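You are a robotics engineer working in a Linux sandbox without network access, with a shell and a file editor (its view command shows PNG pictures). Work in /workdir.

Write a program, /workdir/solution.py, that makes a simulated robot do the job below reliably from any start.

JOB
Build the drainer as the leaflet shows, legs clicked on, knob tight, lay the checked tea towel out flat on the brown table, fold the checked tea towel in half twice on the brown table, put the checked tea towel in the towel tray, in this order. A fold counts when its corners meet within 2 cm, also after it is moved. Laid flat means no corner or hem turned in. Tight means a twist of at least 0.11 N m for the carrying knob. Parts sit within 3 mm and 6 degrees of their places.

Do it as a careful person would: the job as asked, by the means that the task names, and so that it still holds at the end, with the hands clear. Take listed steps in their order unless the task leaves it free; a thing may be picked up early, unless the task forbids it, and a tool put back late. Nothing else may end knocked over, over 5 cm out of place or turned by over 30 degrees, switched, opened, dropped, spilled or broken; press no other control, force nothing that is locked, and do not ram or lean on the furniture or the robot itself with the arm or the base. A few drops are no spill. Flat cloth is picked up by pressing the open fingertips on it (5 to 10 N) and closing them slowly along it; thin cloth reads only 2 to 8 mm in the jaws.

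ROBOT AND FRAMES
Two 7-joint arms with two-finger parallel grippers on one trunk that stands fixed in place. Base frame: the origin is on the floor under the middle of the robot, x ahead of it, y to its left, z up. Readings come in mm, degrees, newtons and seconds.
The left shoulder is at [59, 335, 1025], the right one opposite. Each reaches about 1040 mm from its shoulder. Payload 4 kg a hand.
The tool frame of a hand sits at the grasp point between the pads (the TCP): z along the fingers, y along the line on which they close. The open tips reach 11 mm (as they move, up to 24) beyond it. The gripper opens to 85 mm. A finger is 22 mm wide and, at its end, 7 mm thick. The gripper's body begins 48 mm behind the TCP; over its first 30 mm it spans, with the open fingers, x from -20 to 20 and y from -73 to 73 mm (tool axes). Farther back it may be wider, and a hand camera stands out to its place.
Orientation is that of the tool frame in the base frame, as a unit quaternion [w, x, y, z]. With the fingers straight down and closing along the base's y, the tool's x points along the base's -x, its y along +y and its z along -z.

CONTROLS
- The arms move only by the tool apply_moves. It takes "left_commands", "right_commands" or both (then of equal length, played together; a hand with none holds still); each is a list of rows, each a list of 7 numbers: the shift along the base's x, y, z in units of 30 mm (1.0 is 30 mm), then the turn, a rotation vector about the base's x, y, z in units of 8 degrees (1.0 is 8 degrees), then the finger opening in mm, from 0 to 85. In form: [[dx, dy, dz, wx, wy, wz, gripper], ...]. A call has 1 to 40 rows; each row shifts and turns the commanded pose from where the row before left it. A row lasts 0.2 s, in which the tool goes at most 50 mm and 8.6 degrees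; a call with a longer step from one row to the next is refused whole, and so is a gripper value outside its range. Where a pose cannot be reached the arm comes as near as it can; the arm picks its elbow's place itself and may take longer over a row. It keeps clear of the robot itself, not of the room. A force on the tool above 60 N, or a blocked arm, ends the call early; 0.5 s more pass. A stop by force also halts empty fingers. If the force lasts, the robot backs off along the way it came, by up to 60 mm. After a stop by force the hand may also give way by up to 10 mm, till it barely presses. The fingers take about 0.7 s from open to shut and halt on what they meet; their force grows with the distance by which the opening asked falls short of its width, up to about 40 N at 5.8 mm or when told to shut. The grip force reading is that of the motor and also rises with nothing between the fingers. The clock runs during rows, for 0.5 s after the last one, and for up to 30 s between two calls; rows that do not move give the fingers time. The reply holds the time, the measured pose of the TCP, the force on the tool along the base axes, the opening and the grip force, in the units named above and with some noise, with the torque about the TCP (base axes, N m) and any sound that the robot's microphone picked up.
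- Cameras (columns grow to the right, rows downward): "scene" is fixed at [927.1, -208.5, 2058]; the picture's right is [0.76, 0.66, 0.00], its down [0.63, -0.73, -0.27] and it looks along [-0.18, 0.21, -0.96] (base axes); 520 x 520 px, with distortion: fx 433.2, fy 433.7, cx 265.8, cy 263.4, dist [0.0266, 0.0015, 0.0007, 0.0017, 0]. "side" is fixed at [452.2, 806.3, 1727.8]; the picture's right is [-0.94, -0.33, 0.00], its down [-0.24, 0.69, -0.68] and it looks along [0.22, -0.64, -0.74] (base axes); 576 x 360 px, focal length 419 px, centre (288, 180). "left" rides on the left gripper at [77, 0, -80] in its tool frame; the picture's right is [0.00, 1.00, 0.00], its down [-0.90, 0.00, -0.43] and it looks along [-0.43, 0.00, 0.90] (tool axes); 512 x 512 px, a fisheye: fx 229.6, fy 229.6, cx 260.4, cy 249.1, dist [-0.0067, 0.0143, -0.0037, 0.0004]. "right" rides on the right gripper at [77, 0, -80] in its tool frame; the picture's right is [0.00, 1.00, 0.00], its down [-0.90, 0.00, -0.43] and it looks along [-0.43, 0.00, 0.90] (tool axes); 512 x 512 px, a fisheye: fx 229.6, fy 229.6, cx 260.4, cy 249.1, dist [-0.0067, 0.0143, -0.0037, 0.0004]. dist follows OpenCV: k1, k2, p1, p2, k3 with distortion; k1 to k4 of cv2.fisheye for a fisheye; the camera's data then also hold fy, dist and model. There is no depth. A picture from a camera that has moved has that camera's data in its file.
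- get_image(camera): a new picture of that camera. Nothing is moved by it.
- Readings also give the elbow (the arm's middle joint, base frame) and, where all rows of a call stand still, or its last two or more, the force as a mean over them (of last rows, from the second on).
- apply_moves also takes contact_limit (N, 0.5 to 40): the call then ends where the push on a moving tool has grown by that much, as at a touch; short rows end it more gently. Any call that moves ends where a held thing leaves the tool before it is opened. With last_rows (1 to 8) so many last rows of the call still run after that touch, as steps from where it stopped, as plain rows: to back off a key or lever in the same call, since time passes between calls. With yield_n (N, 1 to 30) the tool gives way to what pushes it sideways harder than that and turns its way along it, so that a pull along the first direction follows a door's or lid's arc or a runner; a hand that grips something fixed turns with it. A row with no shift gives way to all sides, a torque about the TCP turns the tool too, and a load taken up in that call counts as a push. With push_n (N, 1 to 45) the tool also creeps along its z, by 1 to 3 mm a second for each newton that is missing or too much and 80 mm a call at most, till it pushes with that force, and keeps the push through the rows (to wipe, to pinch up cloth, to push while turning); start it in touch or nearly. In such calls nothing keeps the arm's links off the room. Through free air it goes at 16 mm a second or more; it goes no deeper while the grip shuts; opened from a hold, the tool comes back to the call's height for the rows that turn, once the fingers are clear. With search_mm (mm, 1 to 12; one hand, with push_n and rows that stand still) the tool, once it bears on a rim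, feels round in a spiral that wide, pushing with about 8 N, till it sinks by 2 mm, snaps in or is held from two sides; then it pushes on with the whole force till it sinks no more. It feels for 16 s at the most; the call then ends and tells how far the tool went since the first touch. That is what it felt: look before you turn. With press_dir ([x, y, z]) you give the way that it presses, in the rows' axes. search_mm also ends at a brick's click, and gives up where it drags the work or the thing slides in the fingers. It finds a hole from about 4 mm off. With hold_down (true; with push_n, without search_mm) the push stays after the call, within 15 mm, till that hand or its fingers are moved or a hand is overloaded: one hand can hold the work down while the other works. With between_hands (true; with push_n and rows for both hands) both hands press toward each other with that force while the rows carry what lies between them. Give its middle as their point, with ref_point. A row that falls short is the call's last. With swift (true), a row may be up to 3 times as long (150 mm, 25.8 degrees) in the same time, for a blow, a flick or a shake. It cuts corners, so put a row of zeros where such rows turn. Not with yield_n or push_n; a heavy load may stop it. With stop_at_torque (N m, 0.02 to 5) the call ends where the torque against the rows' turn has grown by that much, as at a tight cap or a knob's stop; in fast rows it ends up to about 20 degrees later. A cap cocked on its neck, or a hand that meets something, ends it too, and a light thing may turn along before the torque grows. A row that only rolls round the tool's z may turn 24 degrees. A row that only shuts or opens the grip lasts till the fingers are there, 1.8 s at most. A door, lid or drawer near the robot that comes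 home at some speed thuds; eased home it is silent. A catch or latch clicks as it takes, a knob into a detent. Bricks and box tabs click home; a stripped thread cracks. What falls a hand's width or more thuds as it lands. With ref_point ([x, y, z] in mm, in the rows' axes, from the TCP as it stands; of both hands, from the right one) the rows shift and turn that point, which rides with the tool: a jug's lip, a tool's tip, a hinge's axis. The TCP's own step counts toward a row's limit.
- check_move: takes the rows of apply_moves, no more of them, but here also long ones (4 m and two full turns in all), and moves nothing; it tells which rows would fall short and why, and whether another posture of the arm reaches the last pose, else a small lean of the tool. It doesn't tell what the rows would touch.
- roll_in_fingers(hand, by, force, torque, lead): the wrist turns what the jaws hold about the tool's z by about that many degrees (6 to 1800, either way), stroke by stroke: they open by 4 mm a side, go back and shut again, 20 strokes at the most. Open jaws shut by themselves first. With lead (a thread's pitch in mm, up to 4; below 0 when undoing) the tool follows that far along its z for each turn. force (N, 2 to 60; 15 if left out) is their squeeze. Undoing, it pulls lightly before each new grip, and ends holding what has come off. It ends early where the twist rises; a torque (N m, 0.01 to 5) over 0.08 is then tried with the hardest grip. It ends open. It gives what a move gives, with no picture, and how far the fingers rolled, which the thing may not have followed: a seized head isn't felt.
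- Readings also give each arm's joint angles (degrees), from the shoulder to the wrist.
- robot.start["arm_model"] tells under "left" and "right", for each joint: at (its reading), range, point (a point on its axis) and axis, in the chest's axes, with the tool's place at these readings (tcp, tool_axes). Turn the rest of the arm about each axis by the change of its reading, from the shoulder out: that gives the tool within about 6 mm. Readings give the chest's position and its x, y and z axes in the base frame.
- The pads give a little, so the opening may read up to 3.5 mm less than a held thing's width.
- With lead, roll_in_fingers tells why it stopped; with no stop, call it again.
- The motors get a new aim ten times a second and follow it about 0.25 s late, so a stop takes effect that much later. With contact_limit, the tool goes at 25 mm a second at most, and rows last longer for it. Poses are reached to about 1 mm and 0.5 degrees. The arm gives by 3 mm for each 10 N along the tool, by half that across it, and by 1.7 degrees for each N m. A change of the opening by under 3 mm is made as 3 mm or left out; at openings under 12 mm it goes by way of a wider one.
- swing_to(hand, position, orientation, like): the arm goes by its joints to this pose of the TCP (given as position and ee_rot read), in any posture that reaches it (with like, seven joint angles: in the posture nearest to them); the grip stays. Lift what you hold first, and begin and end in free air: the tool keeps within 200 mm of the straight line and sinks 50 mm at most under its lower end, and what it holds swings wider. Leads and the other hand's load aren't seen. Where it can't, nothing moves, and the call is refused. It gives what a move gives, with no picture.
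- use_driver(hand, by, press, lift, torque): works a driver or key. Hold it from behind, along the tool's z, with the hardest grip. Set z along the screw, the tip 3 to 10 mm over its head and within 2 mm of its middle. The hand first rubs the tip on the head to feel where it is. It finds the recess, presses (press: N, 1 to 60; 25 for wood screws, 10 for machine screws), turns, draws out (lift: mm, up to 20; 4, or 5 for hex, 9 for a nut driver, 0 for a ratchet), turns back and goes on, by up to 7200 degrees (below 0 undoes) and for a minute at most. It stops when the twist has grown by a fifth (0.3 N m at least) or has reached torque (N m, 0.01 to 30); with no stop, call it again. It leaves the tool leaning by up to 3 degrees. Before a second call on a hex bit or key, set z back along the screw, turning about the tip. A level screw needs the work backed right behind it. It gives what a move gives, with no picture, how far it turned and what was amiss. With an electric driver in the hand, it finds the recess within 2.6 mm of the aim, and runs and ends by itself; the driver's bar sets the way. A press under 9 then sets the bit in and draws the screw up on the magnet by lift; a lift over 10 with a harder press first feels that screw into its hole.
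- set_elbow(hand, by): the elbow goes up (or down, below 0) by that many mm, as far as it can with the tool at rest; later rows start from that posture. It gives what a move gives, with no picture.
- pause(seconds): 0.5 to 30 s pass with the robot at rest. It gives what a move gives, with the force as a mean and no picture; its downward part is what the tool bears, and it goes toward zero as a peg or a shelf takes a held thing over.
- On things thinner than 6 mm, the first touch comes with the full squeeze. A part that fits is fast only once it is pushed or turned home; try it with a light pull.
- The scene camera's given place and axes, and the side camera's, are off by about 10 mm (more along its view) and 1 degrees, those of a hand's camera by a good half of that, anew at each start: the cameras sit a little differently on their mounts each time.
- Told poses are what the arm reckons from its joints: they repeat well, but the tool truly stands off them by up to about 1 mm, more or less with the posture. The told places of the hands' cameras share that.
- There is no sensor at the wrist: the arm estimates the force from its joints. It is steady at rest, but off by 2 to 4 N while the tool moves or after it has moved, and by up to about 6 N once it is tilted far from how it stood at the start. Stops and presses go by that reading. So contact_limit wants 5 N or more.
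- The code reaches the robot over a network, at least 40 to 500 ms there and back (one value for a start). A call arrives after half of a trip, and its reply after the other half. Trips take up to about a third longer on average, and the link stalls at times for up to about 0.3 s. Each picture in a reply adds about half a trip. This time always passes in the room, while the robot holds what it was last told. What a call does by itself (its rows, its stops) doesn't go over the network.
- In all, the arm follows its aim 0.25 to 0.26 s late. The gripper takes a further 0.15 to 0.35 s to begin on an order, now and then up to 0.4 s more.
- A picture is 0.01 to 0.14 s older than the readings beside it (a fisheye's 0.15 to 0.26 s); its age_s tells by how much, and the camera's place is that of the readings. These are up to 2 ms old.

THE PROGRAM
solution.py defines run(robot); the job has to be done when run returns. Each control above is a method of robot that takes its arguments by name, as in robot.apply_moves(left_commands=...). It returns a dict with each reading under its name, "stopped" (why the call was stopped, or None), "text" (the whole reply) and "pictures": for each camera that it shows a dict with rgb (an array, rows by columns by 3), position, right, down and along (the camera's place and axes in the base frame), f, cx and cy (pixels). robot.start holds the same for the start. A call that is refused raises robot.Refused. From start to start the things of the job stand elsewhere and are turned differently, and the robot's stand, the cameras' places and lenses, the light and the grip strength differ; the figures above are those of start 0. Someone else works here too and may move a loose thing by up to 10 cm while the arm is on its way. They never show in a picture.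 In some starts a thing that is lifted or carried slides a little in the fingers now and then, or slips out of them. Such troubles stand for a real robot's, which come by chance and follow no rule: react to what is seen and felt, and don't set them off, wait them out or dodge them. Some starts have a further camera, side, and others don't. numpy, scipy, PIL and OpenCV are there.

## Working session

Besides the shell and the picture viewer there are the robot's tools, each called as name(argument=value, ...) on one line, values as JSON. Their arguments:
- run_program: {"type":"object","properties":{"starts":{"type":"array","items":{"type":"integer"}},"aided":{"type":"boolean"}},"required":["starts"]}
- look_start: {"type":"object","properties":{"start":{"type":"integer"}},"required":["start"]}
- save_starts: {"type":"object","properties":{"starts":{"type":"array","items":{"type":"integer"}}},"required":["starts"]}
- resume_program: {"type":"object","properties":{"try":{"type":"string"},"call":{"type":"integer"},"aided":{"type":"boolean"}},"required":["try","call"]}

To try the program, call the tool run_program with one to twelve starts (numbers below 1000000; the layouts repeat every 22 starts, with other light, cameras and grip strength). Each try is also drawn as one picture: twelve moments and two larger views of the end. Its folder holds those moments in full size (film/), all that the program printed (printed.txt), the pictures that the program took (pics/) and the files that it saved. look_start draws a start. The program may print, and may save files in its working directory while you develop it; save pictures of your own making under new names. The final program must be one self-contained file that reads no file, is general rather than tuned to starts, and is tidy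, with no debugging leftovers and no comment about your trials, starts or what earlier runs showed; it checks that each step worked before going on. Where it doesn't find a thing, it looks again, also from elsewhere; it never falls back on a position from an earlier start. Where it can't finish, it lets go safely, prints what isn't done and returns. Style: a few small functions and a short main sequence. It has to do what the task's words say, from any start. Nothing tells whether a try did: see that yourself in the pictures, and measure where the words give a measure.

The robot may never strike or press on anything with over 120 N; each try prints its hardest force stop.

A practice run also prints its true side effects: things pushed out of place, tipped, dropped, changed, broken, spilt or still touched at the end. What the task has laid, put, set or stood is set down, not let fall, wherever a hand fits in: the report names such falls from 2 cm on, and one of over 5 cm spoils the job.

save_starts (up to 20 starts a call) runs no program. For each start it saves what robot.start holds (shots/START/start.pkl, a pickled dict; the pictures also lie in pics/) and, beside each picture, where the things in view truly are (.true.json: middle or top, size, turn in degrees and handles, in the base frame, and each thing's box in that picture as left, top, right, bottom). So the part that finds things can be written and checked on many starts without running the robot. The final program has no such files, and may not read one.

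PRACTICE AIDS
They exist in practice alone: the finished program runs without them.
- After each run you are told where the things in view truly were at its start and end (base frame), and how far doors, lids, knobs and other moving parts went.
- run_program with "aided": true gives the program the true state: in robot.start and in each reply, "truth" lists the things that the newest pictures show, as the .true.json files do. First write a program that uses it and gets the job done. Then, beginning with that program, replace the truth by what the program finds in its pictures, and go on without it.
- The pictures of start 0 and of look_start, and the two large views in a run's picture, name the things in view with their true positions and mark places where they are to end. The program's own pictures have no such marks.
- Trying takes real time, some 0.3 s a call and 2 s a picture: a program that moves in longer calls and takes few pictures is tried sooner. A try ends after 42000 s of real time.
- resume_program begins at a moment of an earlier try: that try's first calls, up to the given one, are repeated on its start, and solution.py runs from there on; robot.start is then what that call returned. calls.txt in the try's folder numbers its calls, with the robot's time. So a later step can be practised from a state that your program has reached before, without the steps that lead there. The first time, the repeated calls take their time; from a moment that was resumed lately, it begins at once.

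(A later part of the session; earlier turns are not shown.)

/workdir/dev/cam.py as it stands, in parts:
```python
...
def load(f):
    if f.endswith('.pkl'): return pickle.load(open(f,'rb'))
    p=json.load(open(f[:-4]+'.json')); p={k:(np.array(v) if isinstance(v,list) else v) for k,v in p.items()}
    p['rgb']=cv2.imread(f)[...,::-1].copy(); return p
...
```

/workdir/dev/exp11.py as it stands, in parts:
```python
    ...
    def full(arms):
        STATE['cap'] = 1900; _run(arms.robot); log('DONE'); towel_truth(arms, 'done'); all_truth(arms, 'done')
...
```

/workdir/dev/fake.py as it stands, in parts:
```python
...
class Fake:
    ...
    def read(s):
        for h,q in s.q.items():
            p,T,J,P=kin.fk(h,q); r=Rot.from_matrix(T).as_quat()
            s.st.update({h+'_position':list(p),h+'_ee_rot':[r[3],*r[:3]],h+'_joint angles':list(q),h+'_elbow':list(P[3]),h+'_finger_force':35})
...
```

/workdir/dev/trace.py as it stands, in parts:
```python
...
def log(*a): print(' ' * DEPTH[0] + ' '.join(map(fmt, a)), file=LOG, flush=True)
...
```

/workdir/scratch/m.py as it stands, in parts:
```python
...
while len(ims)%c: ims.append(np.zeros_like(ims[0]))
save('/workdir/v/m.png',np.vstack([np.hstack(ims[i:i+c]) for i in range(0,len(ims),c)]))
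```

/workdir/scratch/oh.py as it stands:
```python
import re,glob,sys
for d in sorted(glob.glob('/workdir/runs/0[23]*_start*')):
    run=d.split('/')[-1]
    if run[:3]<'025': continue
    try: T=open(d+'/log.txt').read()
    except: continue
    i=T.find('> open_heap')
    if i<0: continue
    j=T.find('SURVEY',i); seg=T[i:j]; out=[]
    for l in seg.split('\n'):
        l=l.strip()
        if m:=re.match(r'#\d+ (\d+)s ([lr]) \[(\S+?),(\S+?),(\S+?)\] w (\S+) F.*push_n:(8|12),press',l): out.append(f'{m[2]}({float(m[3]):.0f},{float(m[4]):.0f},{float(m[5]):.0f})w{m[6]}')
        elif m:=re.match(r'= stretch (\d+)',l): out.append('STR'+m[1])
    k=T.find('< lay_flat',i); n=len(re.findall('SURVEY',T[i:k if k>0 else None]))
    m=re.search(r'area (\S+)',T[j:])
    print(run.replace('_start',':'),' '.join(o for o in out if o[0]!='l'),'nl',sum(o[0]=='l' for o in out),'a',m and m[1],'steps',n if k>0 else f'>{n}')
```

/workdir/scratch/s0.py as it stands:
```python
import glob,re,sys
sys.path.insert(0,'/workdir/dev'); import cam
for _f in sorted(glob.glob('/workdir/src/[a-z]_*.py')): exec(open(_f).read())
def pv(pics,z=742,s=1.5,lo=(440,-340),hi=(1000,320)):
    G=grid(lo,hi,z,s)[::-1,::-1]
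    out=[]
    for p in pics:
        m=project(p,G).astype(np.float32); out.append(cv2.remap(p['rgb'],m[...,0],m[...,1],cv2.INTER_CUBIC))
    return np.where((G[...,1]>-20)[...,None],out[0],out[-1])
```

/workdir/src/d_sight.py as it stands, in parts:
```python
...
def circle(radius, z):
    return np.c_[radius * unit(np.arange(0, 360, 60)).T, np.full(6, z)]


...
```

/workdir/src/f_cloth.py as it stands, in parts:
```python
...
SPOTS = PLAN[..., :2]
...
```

```bash
cd /workdir && cat cl.sh rl.sh scratch/sv.py; ls v | head; ls runs/032_start222/*.png; ls runs/031_start1001 | head -80 | tr '\n' ' '
```

```text
# cl.sh RUN START : compact cloth log
python3 - $1 $2 <<'P'
import re,sys
out=[]
T=open(f'/workdir/runs/{sys.argv[1]}_start{sys.argv[2]}/log.txt').read()
for l in T[T.find('> lay_of_the'):].split('\n'):
    l=l.strip()
    if m:=re.match(r'SURVEY (\d+).* sides (\S+) area (\S+) blunt (\S+)',l): out.append(f'\nS{m[1]} {m[2]} a{m[3]} b{m[4]}')
    elif m:=re.match(r'TRUE survey (\S+) top (\d+) open (\S+) gaps (\S+)',l): out.append(f'top{m[2]} g{m[4]}')
    elif m:=re.match(r'TRUE hang.* gaps (\S+)',l): out.append('hang'+m[1])
    elif m:=re.match(r'> lay_by_hem .*> (\S+) (\S+)$',l): out.append(f'|hem{float(m[1]):.0f}/{m[2]}')
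    elif m:=re.match(r'> (open_heap|iron|put_back|fetch|fold_lengthwise|turn_strip|fold_across|put_in_tray|take_end)',l): out.append('|'+m[1].replace('put_back','back').split('_')[0])
    elif m:=re.match(r'OFFMID (\w)\w+ (\d+)\S* (-?\d+)',l): out.append(f'off{m[1]}{m[2]}/{m[3]}')
    elif m:=re.match(r'= stretch (\d+)',l): out.append('str'+m[1])
    elif m:=re.match(r'< (pinch|put_in_tray|fold_twice|lay_end) (False|\(\))',l): out.append(m[1][:5]+'-FAIL')
    elif m:=re.match(r'#\d+ (\d+)s ([lr]) \[(\d+)\S*?,(-?\d+).* w (\S+) F.*push_n:(8|12),press',l): out.append(f'{m[2]}({m[3]},{m[4]})')
    elif m:=re.match(r'TIGHTEN (.*)',l): out.append('T'+re.sub(r'left|right|\.\d+(?=\))|[{}:]|0(?=,)','',m[1]).replace(' ','>'))
    elif re.search('DONE|FORCED|UNFIN|Error:|overload|above 60',l): out.append('!!'+(l[:8]+'reach' if 'reach' in l else l[:60]))
print(' '.join(out))
P
# rl.sh RUN START : recovery digest
python3 - $1 $2 <<'P'
import re,sys
out=[]; t=0; part=None; T={}
name={'leg':'drainer leg','cup':'cutlery cup','knob':'carrying knob','ring':'marker ring','plate':'hole plate'}
I=lambda s:re.sub(r'\.\d+','',s).replace('-0,','0,').replace('-0]','0]')
for l in open(f'/workdir/runs/{sys.argv[1]}_start{sys.argv[2]}/log.txt'):
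    l=l.strip()
    if m:=re.match(r'#(\d+) (\d+)s',l): t=int(m[2]); c=m[1]
    if m:=re.match(r'> put_on +(\w+)',l): part=m[1]
    elif l.startswith('> put_plate_on'): part='plate'
    elif l.startswith('> lay_of_the'): out.append(f'\nCLOTH t{t}'); break
    elif m:=re.match(r'FORCED DROP (.*)',l): out.append(f'\nDROP {m[1]} t{t} #{c}')
    elif 'left the tool' in l and ' w ' in l and 'contact_limit' not in l and 'push_n' not in l: out.append(f'\nSLIP {part} t{t} #{c} '+I(re.search(r'\[\S+\]',l)[0]))
    elif m:=re.match(r'ALL (lost) (.*) (\[\S+\]) (\d+) (\S+)',l):
        if m[2]==name[part] and (int(m[4])>2 or part in('ring','plate','knob')): out.append(f'true{I(m[3])}/{m[4]}')
    elif m:=re.match(r'< find_stray \((\S+\]),',l): out.append('|'+I(m[1]))
    elif m:=re.match(r'= tilted_plate (\S+)',l): out.append('|'+I(m[1]))
    elif l.startswith('> find_stray'): out.append(f'f{t}'); rec=1
    elif m:=re.match(r'= best_grasp (\S+)',l):
        if out and out[-1][0]=='|': out.append('g'+I(m[1]))
    elif m:=re.match(r'= lower (\S+)',l):
        if out and out[-1][0] in 'gs|': out.append('low'+I(m[1]))
    elif m:=re.match(r'= free_spot (\S+)',l): out.append('s'+I(m[1]))
    elif l.startswith('< sink_in True') and out and not out[-1].startswith('OK'): out.append(f'OK{t}')
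    elif re.search('UNFIN|Error:|passed its limit|blocked',l): out.append('!!'+l[:30])
    if 'thud' in l: out.append('thud')
print(' '.join(out), 'END',t)
P
exec(open('/workdir/scratch/s0.py').read())
import sys
def surveys(run,s):
    fs=sorted((x for x in glob.glob(f'/workdir/runs/{run}_start{s}/pics/*.png') if '/000_' not in x),key=lambda x:int(x.split('/')[-1].split('_')[0]))
    L=open(f'/workdir/runs/{run}_start{s}/log.txt').read()
    cams=dict((int(a),b) for a,b in re.findall(r'pic (\d+) (left|right|scene)',L))
    out={}
    for n,p in re.findall(r'SURVEY (\d+) pic (\d+)',L):
        p=int(p); idx=[p-1,p] if cams[p]=='right' and cams.get(p-1)=='left' and cams.get(p-2)!='zz' else [p]
        ps=[cam.load(fs[i-1]) for i in idx]
        if len(ps)==2 and np.linalg.norm(ps[0]['position']-ps[1]['position'])>330: ps=ps[1:]
        out[int(n)]=ps
    return out
def sheet(items,cols=4,s=1.6,lo=(450,-330),hi=(960,310),name='m'):
    ims=[]
    for tag,ps in items:
        im=pv(ps,s=s,lo=lo,hi=hi).copy(); cv2.putText(im,tag,(4,14),0,.5,(255,255,0),1); ims.append(im)
    while len(ims)%cols: ims.append(ims[0]*0)
    cv2.imwrite(f'/workdir/v/{name}.png',np.vstack([np.hstack(ims[i:i+cols]) for i in range(0,len(ims),cols)])[...,::-1])
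if __name__=='__main__':
    items=[]
    for a in sys.argv[2:]:
        s,*ns=a.split(':'); S=surveys(sys.argv[1],s)
        items+=[(f'{s}:{n}',S[n]) for n in (map(int,ns[0].split(',')) if ns else S)]
    sheet(items)
a.png
b.png
h.png
m.png
m0.png
m1.png
m2.png
m3.png
ov.png
ph.png
runs/032_start222/film.png
calls.txt cover01.npz cover02.npz cover03.npz cover04.npz cover05.npz cover06.npz cover07.npz cover08.npz cover09.npz cover10.npz film.png log.txt printed.txt solution.py truth001.json truth002.json truth003.json truth004.json truth005.json truth006.json truth007.json truth008.json truth009.json truth010.json truth011.json truth012.json truth013.json truth014.json truth015.json truth016.json truth017.json truth018.json truth019.json truth020.json truth021.json truth022.json truth023.json truth024.json truth025.json truth026.json truth027.json truth028.json truth029.json truth030.json truth031.json truth032.json truth033.json truth034.json truth035.json truth036.json truth037.json truth038.json truth039.json truth040.json truth041.json truth042.json truth043.json truth044.json truth045.json truth046.json truth047.json truth048.json truth049.json truth050.json truth051.json truth052.json truth053.json truth054.json truth055.json truth056.json truth057.json truth058.json truth059.json truth060.json truth061.json truth062.json truth063.json truth064.json truth065.json 
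```

```bash
cd /workdir && grep -vE "^ *[0-9.]+ +(apply|get_image)|MOVE|call " runs/032_start224/log.txt | grep -E "SURVEY|TRUE survey|FORCED|DEFECT|UNTUCK|GOT|stretch|lay_by_hem|string_out|TIGHTEN|TRUE gather" | cut -c1-210 | head -90
```

```text
SURVEY 1 pic 16 head -6.63 ((886,88),(784,142),(758,-136),(842,-182)) sides (273,115,279,95) area 0.183 blunt 330/187/315/373 ymax 142.00
TRUE survey ((788,-34,741),(814,-189,741),(760,1,767),(782,147,746)) top 797 open 0.17 gaps (157,51,199,181,337,149)
  TIGHTEN {left:(6.30,6.60)} {left:(3.30,47.70)}
  TRUE gather ((787,-34,741),(814,-189,741),(757,12,766),(771,130,744)) top 798 open 0.16 gaps (157,60,210,164,321,120)
  TIGHTEN {left:(2.60,47.80),right:(5.60,6.90)} {left:(2.60,48.20),right:(2.00,47.50)}
  TRUE gather ((789,-29,741),(805,-185,741),(768,-7,750),(774,138,741)) top 798 open 0.16 gaps (156,31,182,167,324,145)
  = stretch 408.67
> string_out   
SURVEY 2 pic 24 head 0.00 ((798,254),(492,238),(492,-262),(812,-260)) sides (514,306,500,320) area 0.866 blunt 284/310/232/294 ymax 254.00
TRUE survey ((801,255,741),(813,-261,741),(488,-247,695),(487,235,679)) top 748 open 0.87 gaps (516,593,328,320,596,482)
FORCED (left,25,18)
> lay_by_hem   <198000> 0.00 1 
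  TIGHTEN {left:(5.90,5.60),right:(2.30,48.10)} {left:(2.00,48.60),right:(2.30,48.30)}
  TRUE gather ((803,225,741),(812,-233,741),(489,-251,698),(489,238,679)) top 768 open 0.83 gaps (458,571,326,320,574,489)
  = stretch 407.23
> string_out   
SURVEY 3 pic 31 head -2.92 ((914,232),(542,258),(518,-248),(884,-272)) sides (504,372,506,366) area 1.015 blunt 299/225/300/328 ymax 260.00
TRUE survey ((913,238,741),(888,-273,741),(518,-250,743),(543,253,748)) top 750 open 0.99 gaps (511,627,370,370,629,503)
DEFECT left -3.28
DEFECT right -3.42
FORCED (right,0,60)
> lay_by_hem   <198000> -2.92 1 
  TRUE gather ((912,219,741),(896,-258,741),(524,-249,743),(543,253,748)) top 766 open 0.96 gaps (477,607,372,370,621,502)
  TRUE gather ((912,215,741),(902,-230,741),(531,-255,743),(543,253,747)) top 766 open 0.94 gaps (445,605,371,371,601,508)
  = stretch 372.01
> string_out   
SURVEY 4 pic 39 head 1.85 ((886,210),(516,192),(536,-258),(904,-210)) sides (420,370,450,371) area 0.884 blunt 305/276/289/302 ymax 210.00
TRUE survey ((889,210,741),(841,-207,741),(530,-200,741),(516,194,741)) top 767 open 0.86 gaps (419,544,311,373,516,394)
DEFECT left -2.05
DEFECT right 48.01
UNTUCK right 3 [862.4,-202.6,744.6,-133.2,17.1,18.2]
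 TRUE gather ((893,205,741),(842,-210,741),(540,-206,741),(521,183,741)) top 768 open 0.86 gaps (418,541,302,372,507,389)
GOT 2.30
SURVEY 5 pic 49 head 4.40 ((800,172),(538,154),(572,-292),(838,-250)) sides (423,262,447,269) area 0.693 blunt 369/294/264/340 ymax 176.00
TRUE survey ((804,145,741),(820,-215,741),(565,-230,741),(537,157,741)) top 770 open 0.67 gaps (360,444,255,267,467,388)
DEFECT right 36.44
UNTUCK right 0 [829.7,-212.0,742.5,-175.6,13.0,1.0]
 TIGHTEN {right:(5.60,6.10)} {right:(2.30,47.80)}
 TRUE gather ((804,145,741),(822,-212,741),(567,-231,741),(537,157,741)) top 781 open 0.67 gaps (357,444,255,267,466,389)
GOT 2.30
SURVEY 6 pic 57 head 6.58 ((798,172),(538,154),(586,-294),(852,-198)) sides (373,260,450,282) area 0.676 blunt 384/284/279/412 ymax 176.00
TRUE survey ((804,145,741),(848,-181,751),(580,-232,741),(537,156,741)) top 784 open 0.65 gaps (329,438,272,267,458,390)
DEFECT right 13.70
SURVEY 7 pic 60 head 3.37 ((784,154),(496,158),(476,-288),(802,-262)) sides (416,288,446,327) area 0.727 blunt 338/292/279/379 ymax 180.00
TRUE survey ((789,152,741),(798,-254,751),(484,-223,736),(486,152,686)) top 773 open 0.72 gaps (406,483,315,307,516,378)
UNTUCK right 1 [776.5,-239.4,741.0,-221.6,3.7,-3.3]
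 TRUE gather ((789,152,741),(786,-259,758),(486,-227,739),(486,152,686)) top 777 open 0.72 gaps (411,485,302,307,513,382)
GOT 1.70
SURVEY 8 pic 68 head 4.54 ((786,154),(494,144),(512,-300),(790,-240)) sides (394,292,444,284) area 0.714 blunt 307/276/304/406 ymax 180.00
TRUE survey ((790,152,741),(774,-248,752),(513,-237,741),(485,130,682)) top 775 open 0.71 gaps (400,477,261,311,480,372)
DEFECT right 6.98
FORCED (left,35,0)
> lay_by_hem   <198000> 4.54 1 
  TRUE gather ((797,141,747),(779,-236,750),(513,-237,741),(482,136,690)) top 775 open 0.68 gaps (377,472,266,320,479,377)
  TRUE gather ((797,141,747),(784,-230,752),(513,-237,741),(482,137,690)) top 775 open 0.68 gaps (371,472,271,320,479,378)
  = stretch 382.31
> string_out   
SURVEY 9 pic 76 head -5.53 ((930,216),(600,260),(542,-252),(880,-282)) sides (500,332,515,339) area 0.978 blunt 365/253/307/379 ymax 260.00
TRUE survey ((931,216,741),(879,-272,752),(541,-254,741),(591,253,741)) top 757 open 0.95 gaps (490,610,338,342,598,509)
DEFECT left -0.77
SURVEY 10 pic 79 head -5.64 ((862,196),(498,248),(490,-268),(796,-284)) sides (484,367,516,306) area 0.944 blunt 309/294/227/360 ymax 248.00
TRUE survey ((862,200,741),(798,-273,751),(490,-255,692),(493,248,741)) top 751 open 0.93 gaps (477,589,314,372,603,505)
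UNTUCK left 1 [828.3,175.7,744.5,219.4,18.6,15.2]
 TRUE gather ((864,198,758),(798,-273,751),(489,-255,692),(507,254,741)) top 763 open 0.92 gaps (475,591,315,361,602,511)
GOT 2.00
SURVEY 11 pic 87 head -7.13 ((850,178),(534,262),(486,-230),(806,-260)) sides (440,326,494,321) area 0.904 blunt 299/172/292/368 ymax 262.00
TRUE survey ((851,179,741),(808,-249,752),(477,-227,709),(537,261,741)) top 781 open 0.88 gaps (430,552,334,324,577,492)
DEFECT left -1.40
DEFECT right 7.45
UNTUCK right 2 [786.9,-230.1,741.1,-142.1,4.7,3.7]
 TRUE gather ((852,181,741),(798,-241,750),(477,-232,713),(537,261,741)) top 780 open 0.89 gaps (425,558,323,325,565,497)
GOT 2.30
SURVEY 12 pic 95 head -6.13 ((900,190),(540,230),(488,-278),(856,-198)) sides (390,362,510,376) area 0.943 blunt 294/271/276/358 ymax 230.00
TRUE survey ((899,194,741),(780,-220,755),(494,-281,741),(538,231,741)) top 763 open 0.92 gaps (430,624,292,362,512,513)
DEFECT right 30.57
UNTUCK right 3 [830.9,-172.1,743.0,-141.1,12.5,10.0]
 TRUE gather ((899,194,741),(782,-223,760),(494,-281,741),(538,231,741)) top 768 open 0.92 gaps (433,624,294,362,515,513)
GOT 2.00
SURVEY 13 pic 105 head -8.91 ((786,166),(602,196),(520,-294),(828,-246)) sides (414,186,496,311) area 0.664 blunt 310/274/281/430 ymax 196.00
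TRUE survey ((809,81,741),(812,-232,741),(521,-295,741),(600,197,741)) top 769 open 0.64 gaps (313,473,297,239,478,498)
DEFECT right 20.74
SURVEY 14 pic 108 head 0.00 ((788,90),(506,196),(484,-290),(768,-276)) sides (366,301,486,284) area 0.703 blunt 351/299/230/355 ymax 198.00
TRUE survey ((796,86,741),(718,-264,741),(481,-299,679),(505,199,741)) top 776 open 0.7 gaps (358,501,247,312,509,502)
UNTUCK right 1 [748.9,-242.9,740.0,-225.0,0.0,0.0]
 TRUE gather ((796,86,741),(729,-255,741),(480,-301,681),(505,199,741)) top 777 open 0.7 gaps (347,503,260,312,506,504)
 TRUE gather ((796,86,741),(733,-254,741),(482,-302,682),(505,199,741)) top 777 open 0.7 gaps (345,502,262,312,507,504)
 TRUE gather ((796,86,741),(743,-272,748),(482,-309,694),(505,199,741)) top 777 open 0.7 gaps (361,506,269,312,527,510)
GOT 2.00
SURVEY 15 pic 118 head -2.41 ((796,74),(528,168),(496,-318),(742,-282)) sides (360,284,487,248) area 0.689 blunt 291/268/328/460 ymax 168.00
TRUE survey ((796,77,741),(752,-255,751),(481,-332,727),(525,168,741)) top 776 open 0.68 gaps (335,516,282,285,480,502)
```

```bash
cd /workdir && cat > scratch/cv.py <<'E'
import re,sys,glob,numpy as np,cv2
def steps(run,s):
    L=open(f'/workdir/runs/{run}_start{s}/log.txt').read().split('\n'); out=[]; act=''; pins=[]
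    for l in L:
        l=l.strip()
        if m:=re.match(r'FORCED \((\w)\w+,(\d+),(\d+)',l): act+=f'F{m[1]}{m[2]},{m[3]} '
        elif m:=re.match(r'> lay_by_hem .*> (\S+) (\S+)$',l): act+='far ' if m[2]=='1' else 'near '
        elif m:=re.match(r'UNTUCK (\w)\w+ (\d)',l): act+=f'U{m[1]}{m[2]} '
        elif m:=re.match(r'> (iron|open_heap|put_back|untuck)',l): act+=m[1][:4]+' '
        elif m:=re.match(r'SURVEY (\d+).*blunt (\S+)',l): out.append(dict(n=int(m[1]),act=act,b=m[2])); act=''
        elif m:=re.match(r'TRUE survey (\S+) ',l): out[-1]['E']=np.array(eval(m[1]))
    return out
def tile(run,s,st,k=0.9):
    c=np.load(f'/workdir/runs/{run}_start{s}/cover{st["n"]:02d}.npz')['c']
    return c,st
if __name__=='__main__':
    exec(open('/workdir/scratch/s0.py').read())
    run=sys.argv[1]; ims=[]
    for s in sys.argv[2:]:
        for st in steps(run,s)[1:]:
            c,_=tile(run,s,st); im=np.full((230,270,3),30,np.uint8)
            px=lambda P:(np.int32((330-P[...,1])/2.5),np.int32((990-P[...,0])/2.5))
            u,v=px(SPOTS[c]); ok=(u>=0)&(u<270)&(v>=0)&(v<230); im[v[ok],u[ok]]=(150,150,150)
            for e in st.get('E',[]):
                u,v=px(e); cv2.circle(im,(int(u),int(v)),3,(0,0,255) if e[2]<745 else (0,255,0),-1)
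            cv2.putText(im,f'{s}:{st["n"]} {st["act"]}',(2,11),0,.4,(0,255,255),1); cv2.putText(im,st['b'],(2,226),0,.4,(255,255,0),1); ims.append(im)
    while len(ims)%7: ims.append(ims[0]*0)
    cv2.imwrite('/workdir/v/m.png',np.vstack([np.hstack(ims[i:i+7]) for i in range(0,len(ims),7)]))
E
python scratch/cv.py 032 222 223 224 && cp v/m.png v/m1.png && python scratch/cv.py 032 226 228 230 && cp v/m.png v/m2.png
```

```text
(no output)
```

View /workdir/v/m1.png

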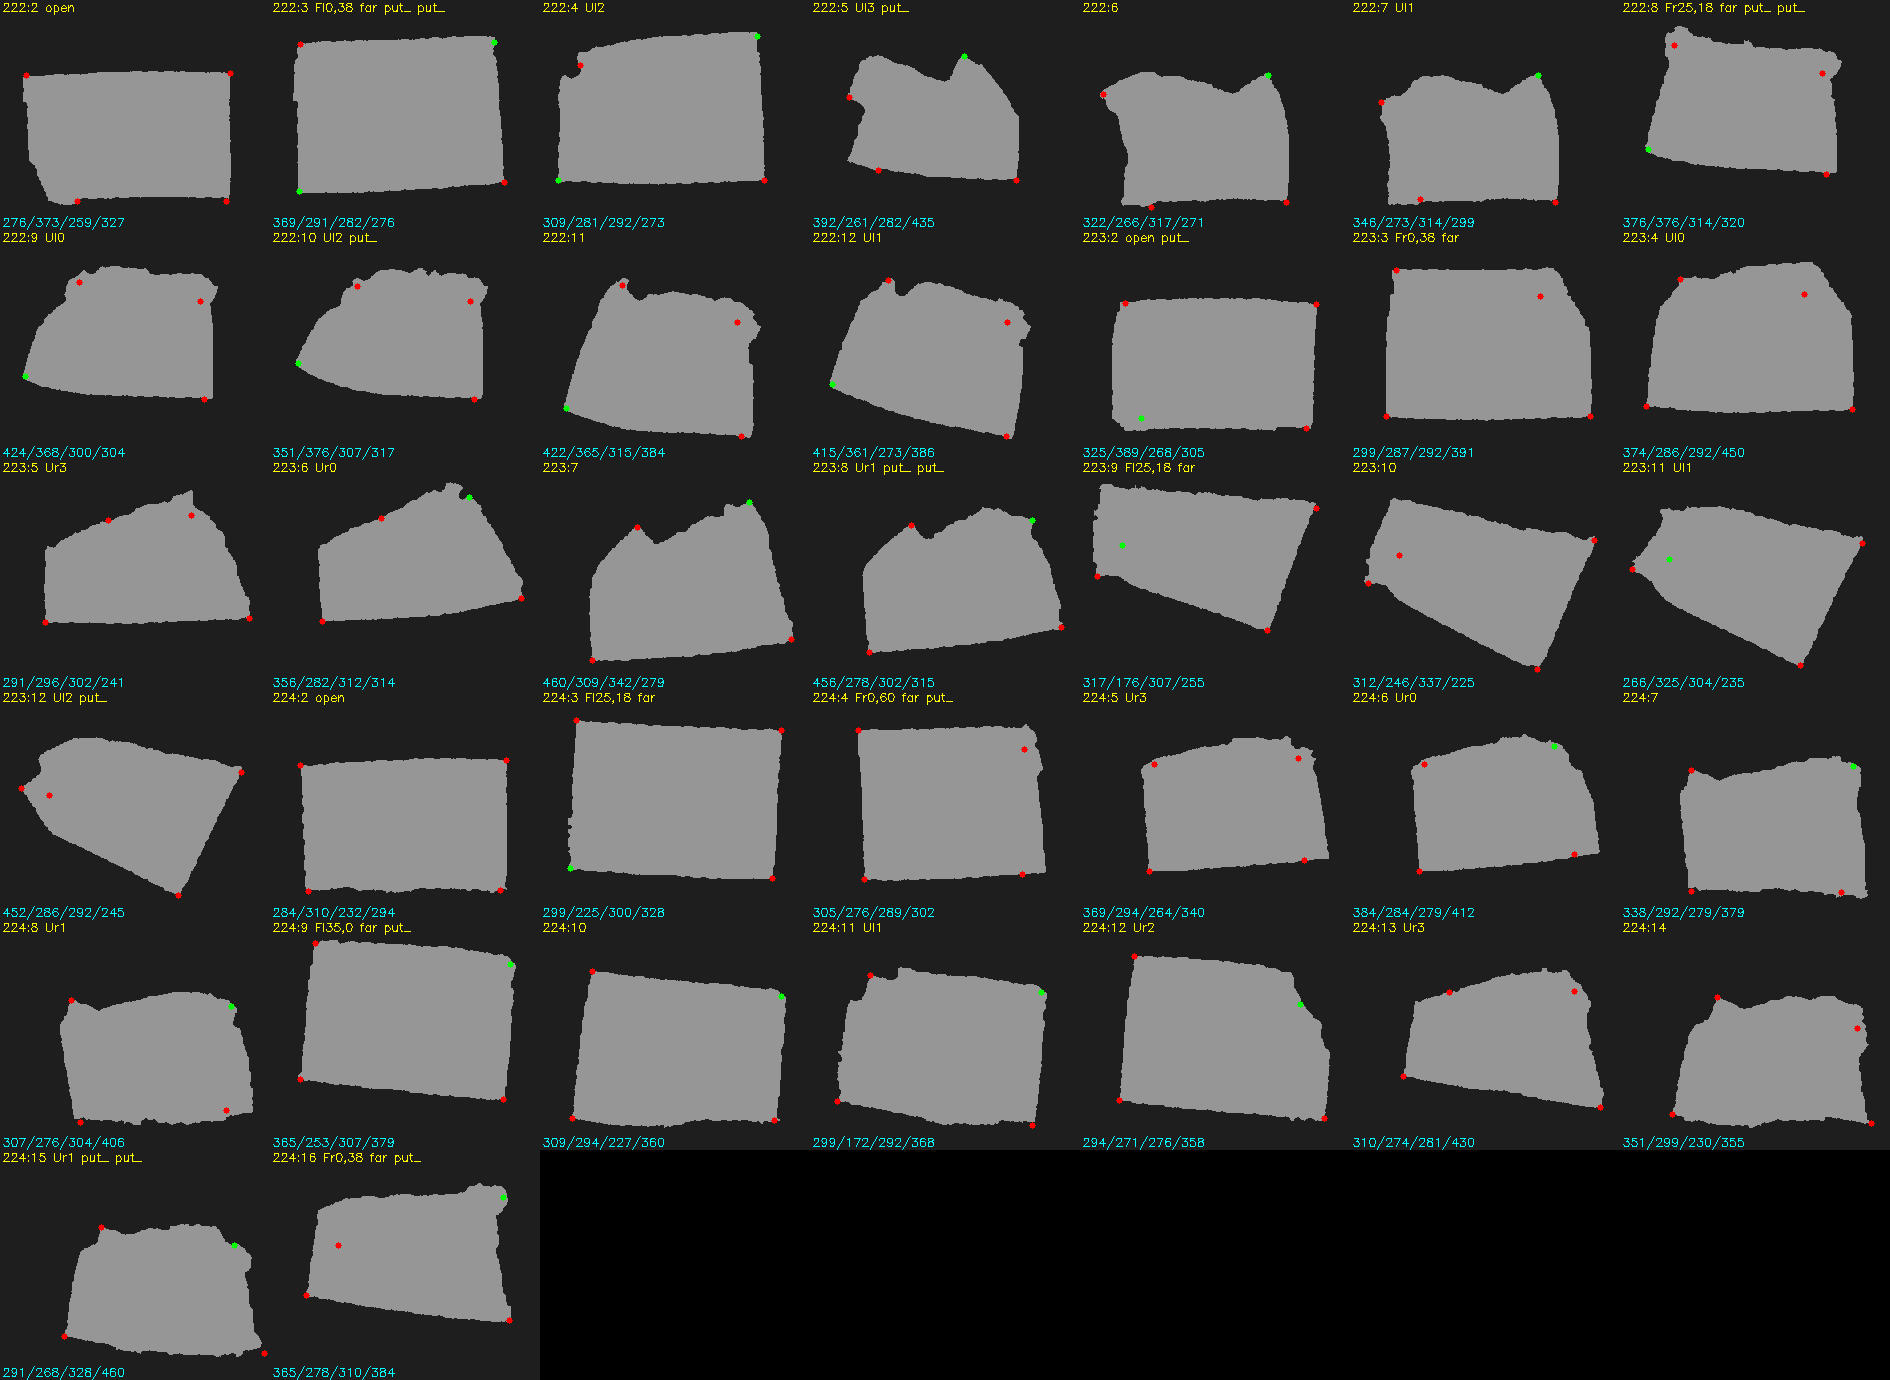

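View /workdir/v/m2.png

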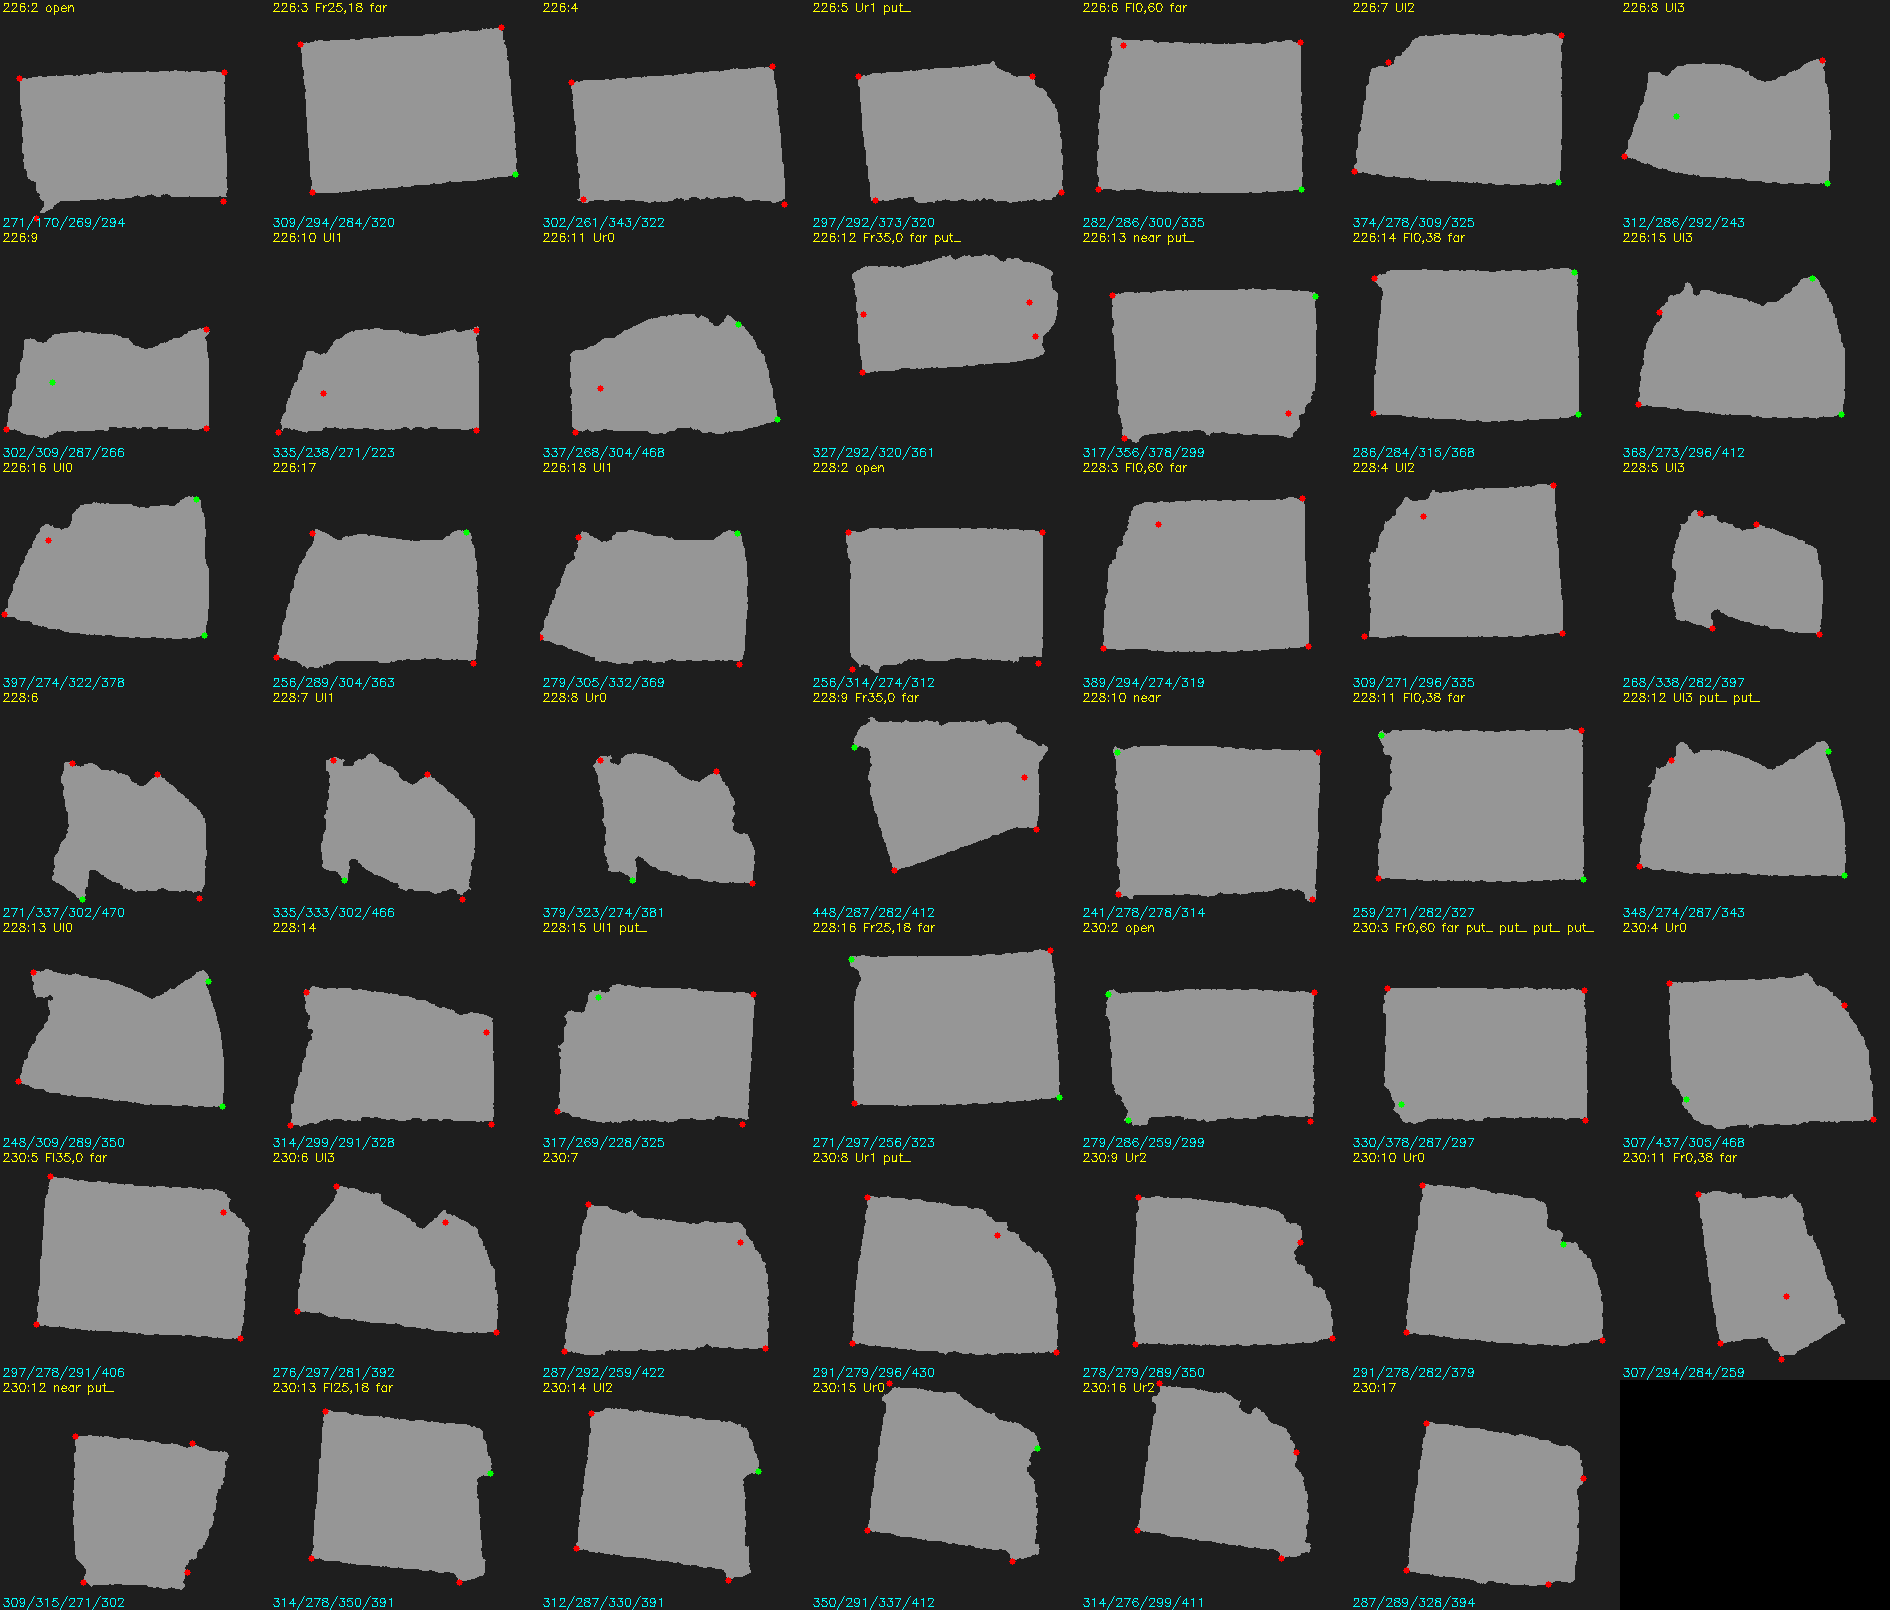

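```bash
cd /workdir && python scratch/cv.py 032 232 233 235 && cp v/m.png v/m1.png && python scratch/cv.py 032 237 238 239 && cp v/m.png v/m3.png
```

```text
(no output)
```

View /workdir/v/m1.png

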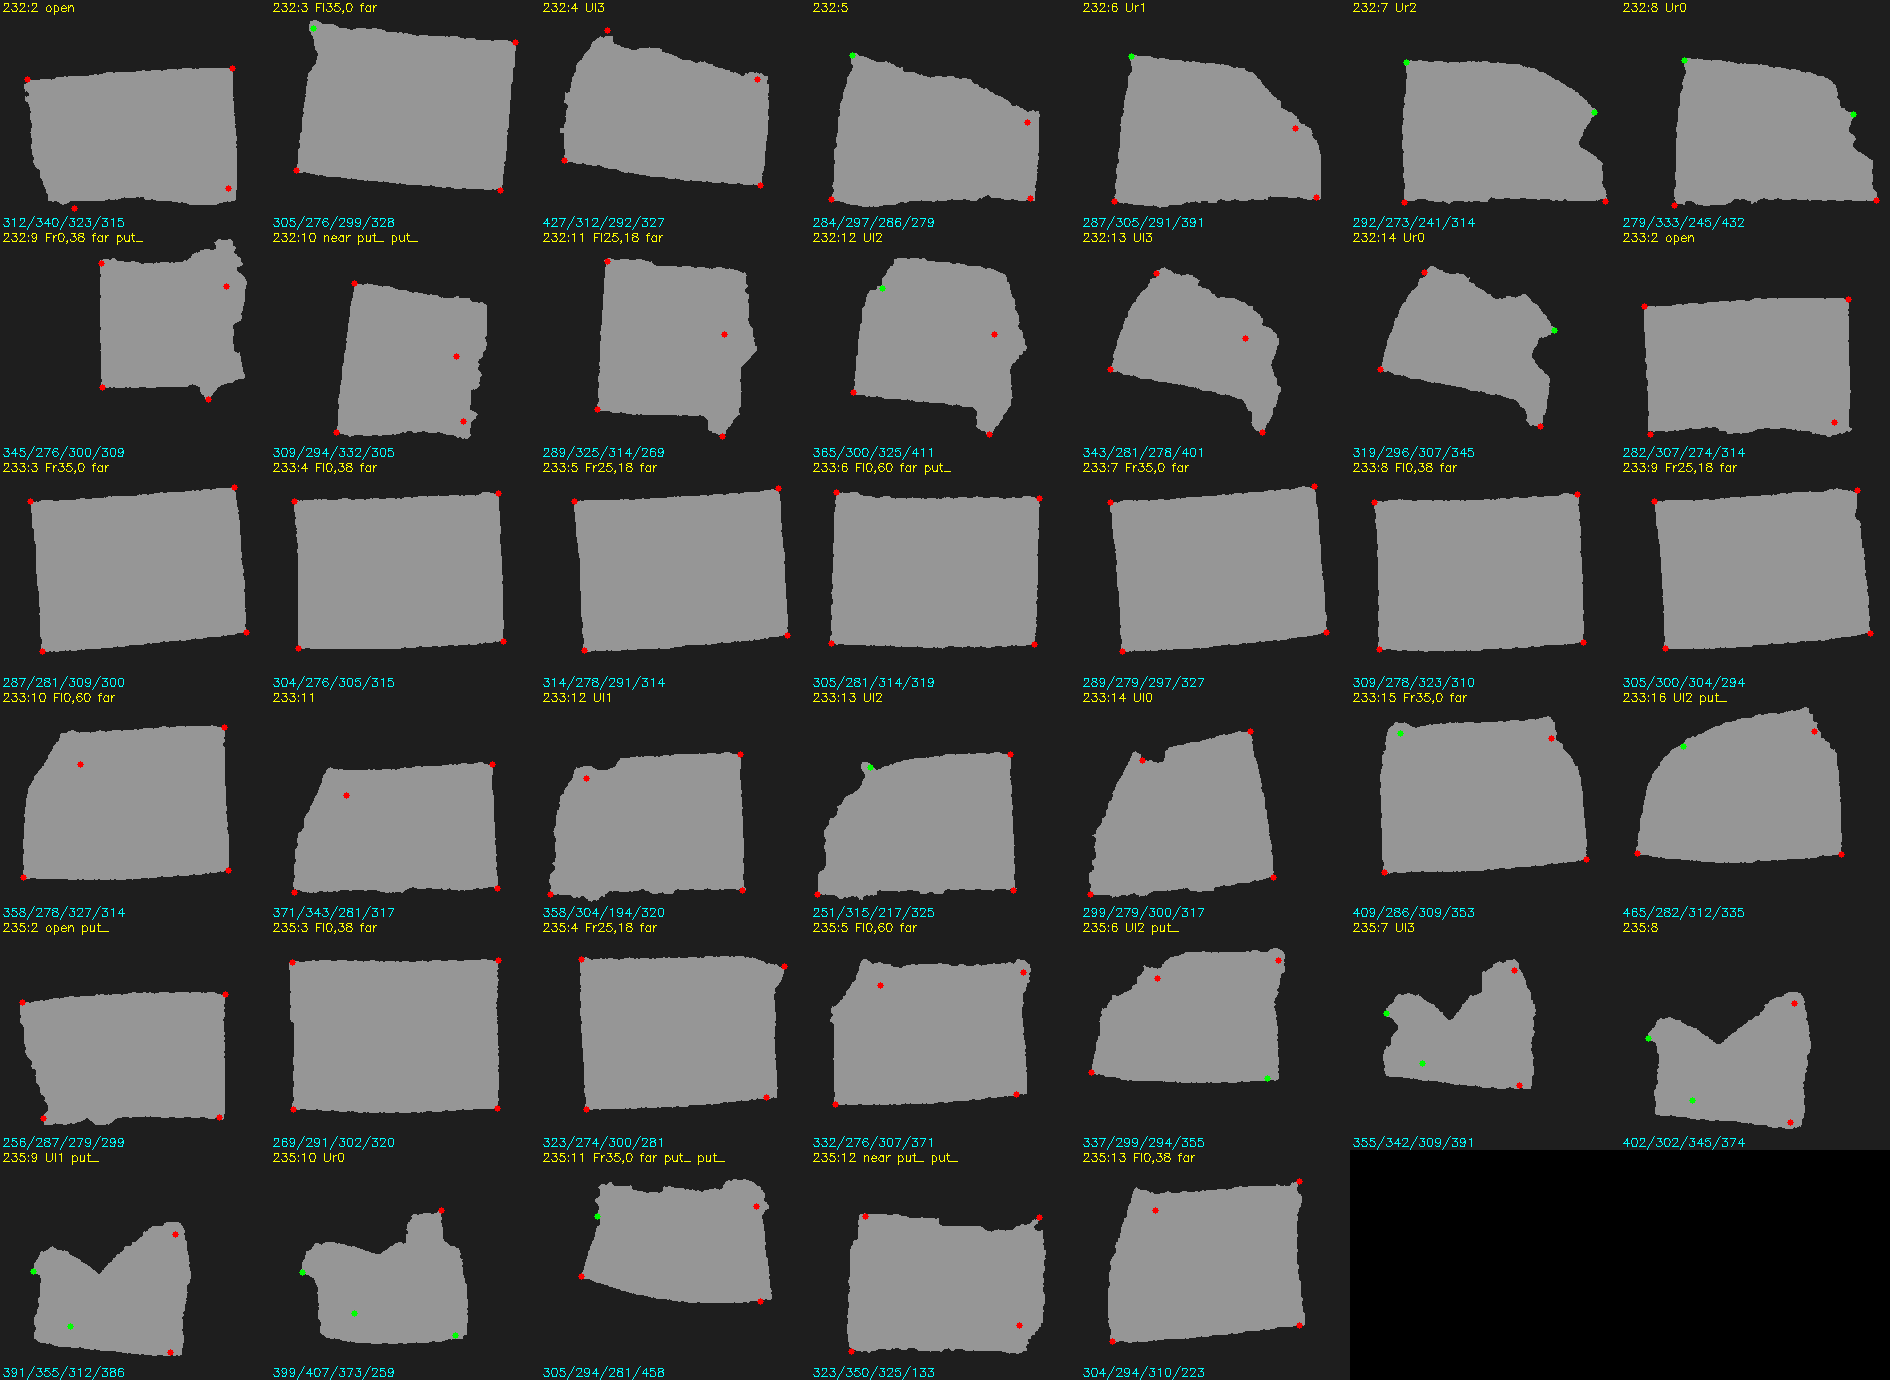

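```bash
cd /workdir && for r in 028 029 030 031; do for d in runs/${r}_start*; do s=${d##*start}; n=$(grep -c "> lay_by_hem" $d/log.txt); echo -n "$r:$s=$n "; done; echo; done; cat scratch/tt.py; python scratch/oh.py 2>&1 | tail -30
```

```text
028:212=7 028:213=0 028:214=1 028:215=14 028:216=0 028:217=0 028:218=1 028:219=1 028:220=1 028:221=0 028:222=0 028:223=0 
029:1000=1 029:1001=3 029:1002=1 029:1003=1 029:1004=29 029:1005=0 029:1006=0 029:1007=1 029:1008=1 029:1009=1 029:1010=9 029:1011=1 
030:1001=0 030:1004=1 030:1005=1 030:1006=0 030:1010=1 030:222=3 030:223=13 030:224=13 030:225=5 030:226=12 030:227=7 030:228=12 
031:1001=1 031:1006=9 031:222=7 031:223=4 031:230=4 031:232=4 031:233=7 031:234=11 031:235=5 031:237=7 031:238=11 031:239=6 
# per-corner defects (from true corners) before/after each step
import re,glob,sys,numpy as np
exec(open('/workdir/scratch/s0.py').read())
def defects(E,c):
    # order FL,NL,NR,FR ; inward shortfall along hem (u) and side (v) against a 512x371 frame pinned to the outermost corners
    h=wrap(heading_of(c),90); a,b=unit(h),unit(h+90)
    P=E[:,:2].copy(); P[:,0]-=np.clip(740-E[:,2],0,None)
    u,v=P@b,P@a
    far=np.argsort(-v)[:2]; near=np.argsort(-v)[2:]
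    FL,FR=far[np.argsort(-u[far])]; NL,NR=near[np.argsort(-u[near])]
    D=lambda i,j:np.linalg.norm(P[i]-P[j])
    return 'F%3d N%3d L%3d R%3d'%(512-D(FL,FR),512-D(NL,NR),371-D(FL,NL),371-D(FR,NR))
for d in sorted(glob.glob('/workdir/runs/0[23]*_start*')):
    run=d.split('/')[-1]
    if run[:3]<'025' or run[:3]=='029' or '234' in run: continue
    try: T=open(d+'/log.txt').read()
    except: continue
    rows=[]; act=''; n=None
    for l in T.split('\n'):
        l=l.strip()
        if m:=re.match(r'SURVEY (\d+)',l): n=int(m[1])
        elif m:=re.match(r'TRUE survey (\S+)',l):
            E=np.array(eval(m[1]),float)
            if re.search('fold_l|turn|take',act): act='fold_l'; continue
            try: c=np.load(f'{d}/cover{n:02d}.npz')['c']
            except: continue
            rows.append(f'{act:>22s} S{n:<2d} '+defects(E,c)); act=''
        elif m:=re.match(r'> lay_by_hem .*> (\S+) (\S+)$',l): act=('side' if abs(float(m[1]))>50 else 'far' if m[2]=='1' else 'near')
        elif m:=re.match(r'> (open_heap|iron|fetch|fold_lengthwise)',l): act=m[1][:6]
        elif l.startswith('> lay_flat') and act=='fold_l': act=''
        elif l.startswith('> draw_over'): act+=' '+'/'.join(W.values())
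        elif m:=re.match(r'#\d+ (\d+)s ([lr]) \S+ w (\S+?)/',l):
            W=globals().setdefault('W',{'l':'','r':''}); W[m[2]]=m[3]
    if len(rows)>3 and (len(sys.argv)<2 or run[:3] in sys.argv[1:]): print(run); print('\n'.join(rows[1:]))
030:223 r(777,-23,770)w1.9/24 STR400 nl 2 a 0.812 steps >13
030:224 r(776,-22,771)w7.3/11 STR437 nl 1 a 0.879 steps 2
030:225 r(776,-23,771)w5.5/7 STR419 nl 1 a 0.876 steps 2
030:226 r(778,-25,771)w4.3/5 STR401 nl 1 a 0.861 steps >12
030:227 r(777,-23,770)w5.5/5 STR389 nl 2 a 0.747 steps 4
030:228 r(778,-24,772)w6.8/12 STR426 nl 1 a 0.921 steps 4
031:1001 r(779,-24,771)w2.1/39 STR418 nl 3 a 0.860 steps 2
031:1006 r(776,-26,770)w0.0/33 r(782,-24,771)w6.7/9 r(784,-25,771)w3.3/41 STR283 nl 1 a 0.508 steps >10
031:222 r(777,-25,770)w5.2/7 r(777,-25,770)w2.0/46 STR415 nl 1 a 0.865 steps 2
031:223 r(777,-23,771)w7.0/5 r(776,-21,771)w3.0/24 STR425 nl 1 a 0.870 steps 2
031:230 r(779,-26,770)w3.9/4 r(779,-25,770)w2.1/37 STR390 nl 4 a 0.838 steps 2
031:232 r(777,-24,770)w1.2/38 r(782,-24,772)w5.1/6 r(783,-24,772)w2.7/38 STR254 nl 4 a 0.502 steps 2
031:233 r(778,-24,771)w1.9/45 STR420 nl 1 a 0.827 steps 4
031:234 r(778,-26,771)w0.0/31 r(785,-25,772)w1.9/26 STR370 nl 3 a 0.783 steps >14
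031:235 r(776,-24,770)w5.9/9 r(775,-22,771)w2.2/25 STR404 nl 2 a 0.856 steps 2
031:237 r(776,-20,771)w5.2/9 r(775,-19,771)w3.0/32 STR419 nl 2 a 0.867 steps 2
031:238 r(779,-23,772)w7.6/6 r(778,-23,772)w3.3/36 STR386 nl 4 a 0.833 steps 2
031:239 r(778,-24,771)w6.5/9 r(778,-25,769)w2.1/44 STR389 nl 2 a 0.795 steps 4
032:222 r(778,-22,772)w3.6/5 r(779,-22,772)w3.6/5 r(779,-22,772)w3.6/6 STR403 nl 2 a 0.831 steps >11
032:223 r(779,-19,772)w3.0/24 r(786,-23,770)w5.9/3 r(786,-22,770)w2.2/15 STR386 nl 2 a 0.852 steps >11
032:224 r(776,-23,771)w5.6/7 r(776,-22,770)w2.0/48 STR408 nl 2 a 0.866 steps >15
032:226 r(779,-25,771)w1.7/44 STR415 nl 1 a 0.834 steps >17
032:228 r(780,-22,772)w2.0/39 STR391 nl 1 a 0.842 steps >15
032:230 r(779,-21,772)w2.1/37 STR403 nl 2 a 0.848 steps >16
032:232 r(781,-22,771)w5.1/5 r(781,-22,770)w2.1/38 STR426 nl 2 a 0.859 steps >13
032:233 r(777,-21,772)w6.8/6 r(777,-20,771)w1.9/19 STR415 nl 1 a 0.872 steps >15
032:235 r(779,-23,771)w1.5/39 STR389 nl 4 a 0.796 steps >12
032:237 r(778,-22,771)w1.9/41 STR388 nl 4 a 0.789 steps >12
032:238 r(780,-20,773)w6.3/8 r(779,-19,772)w2.6/22 STR417 nl 3 a 0.883 steps >12
032:239 r(780,-22,772)w5.5/9 r(779,-21,771)w2.1/29 STR417 nl 1 a 0.871 steps >15
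```

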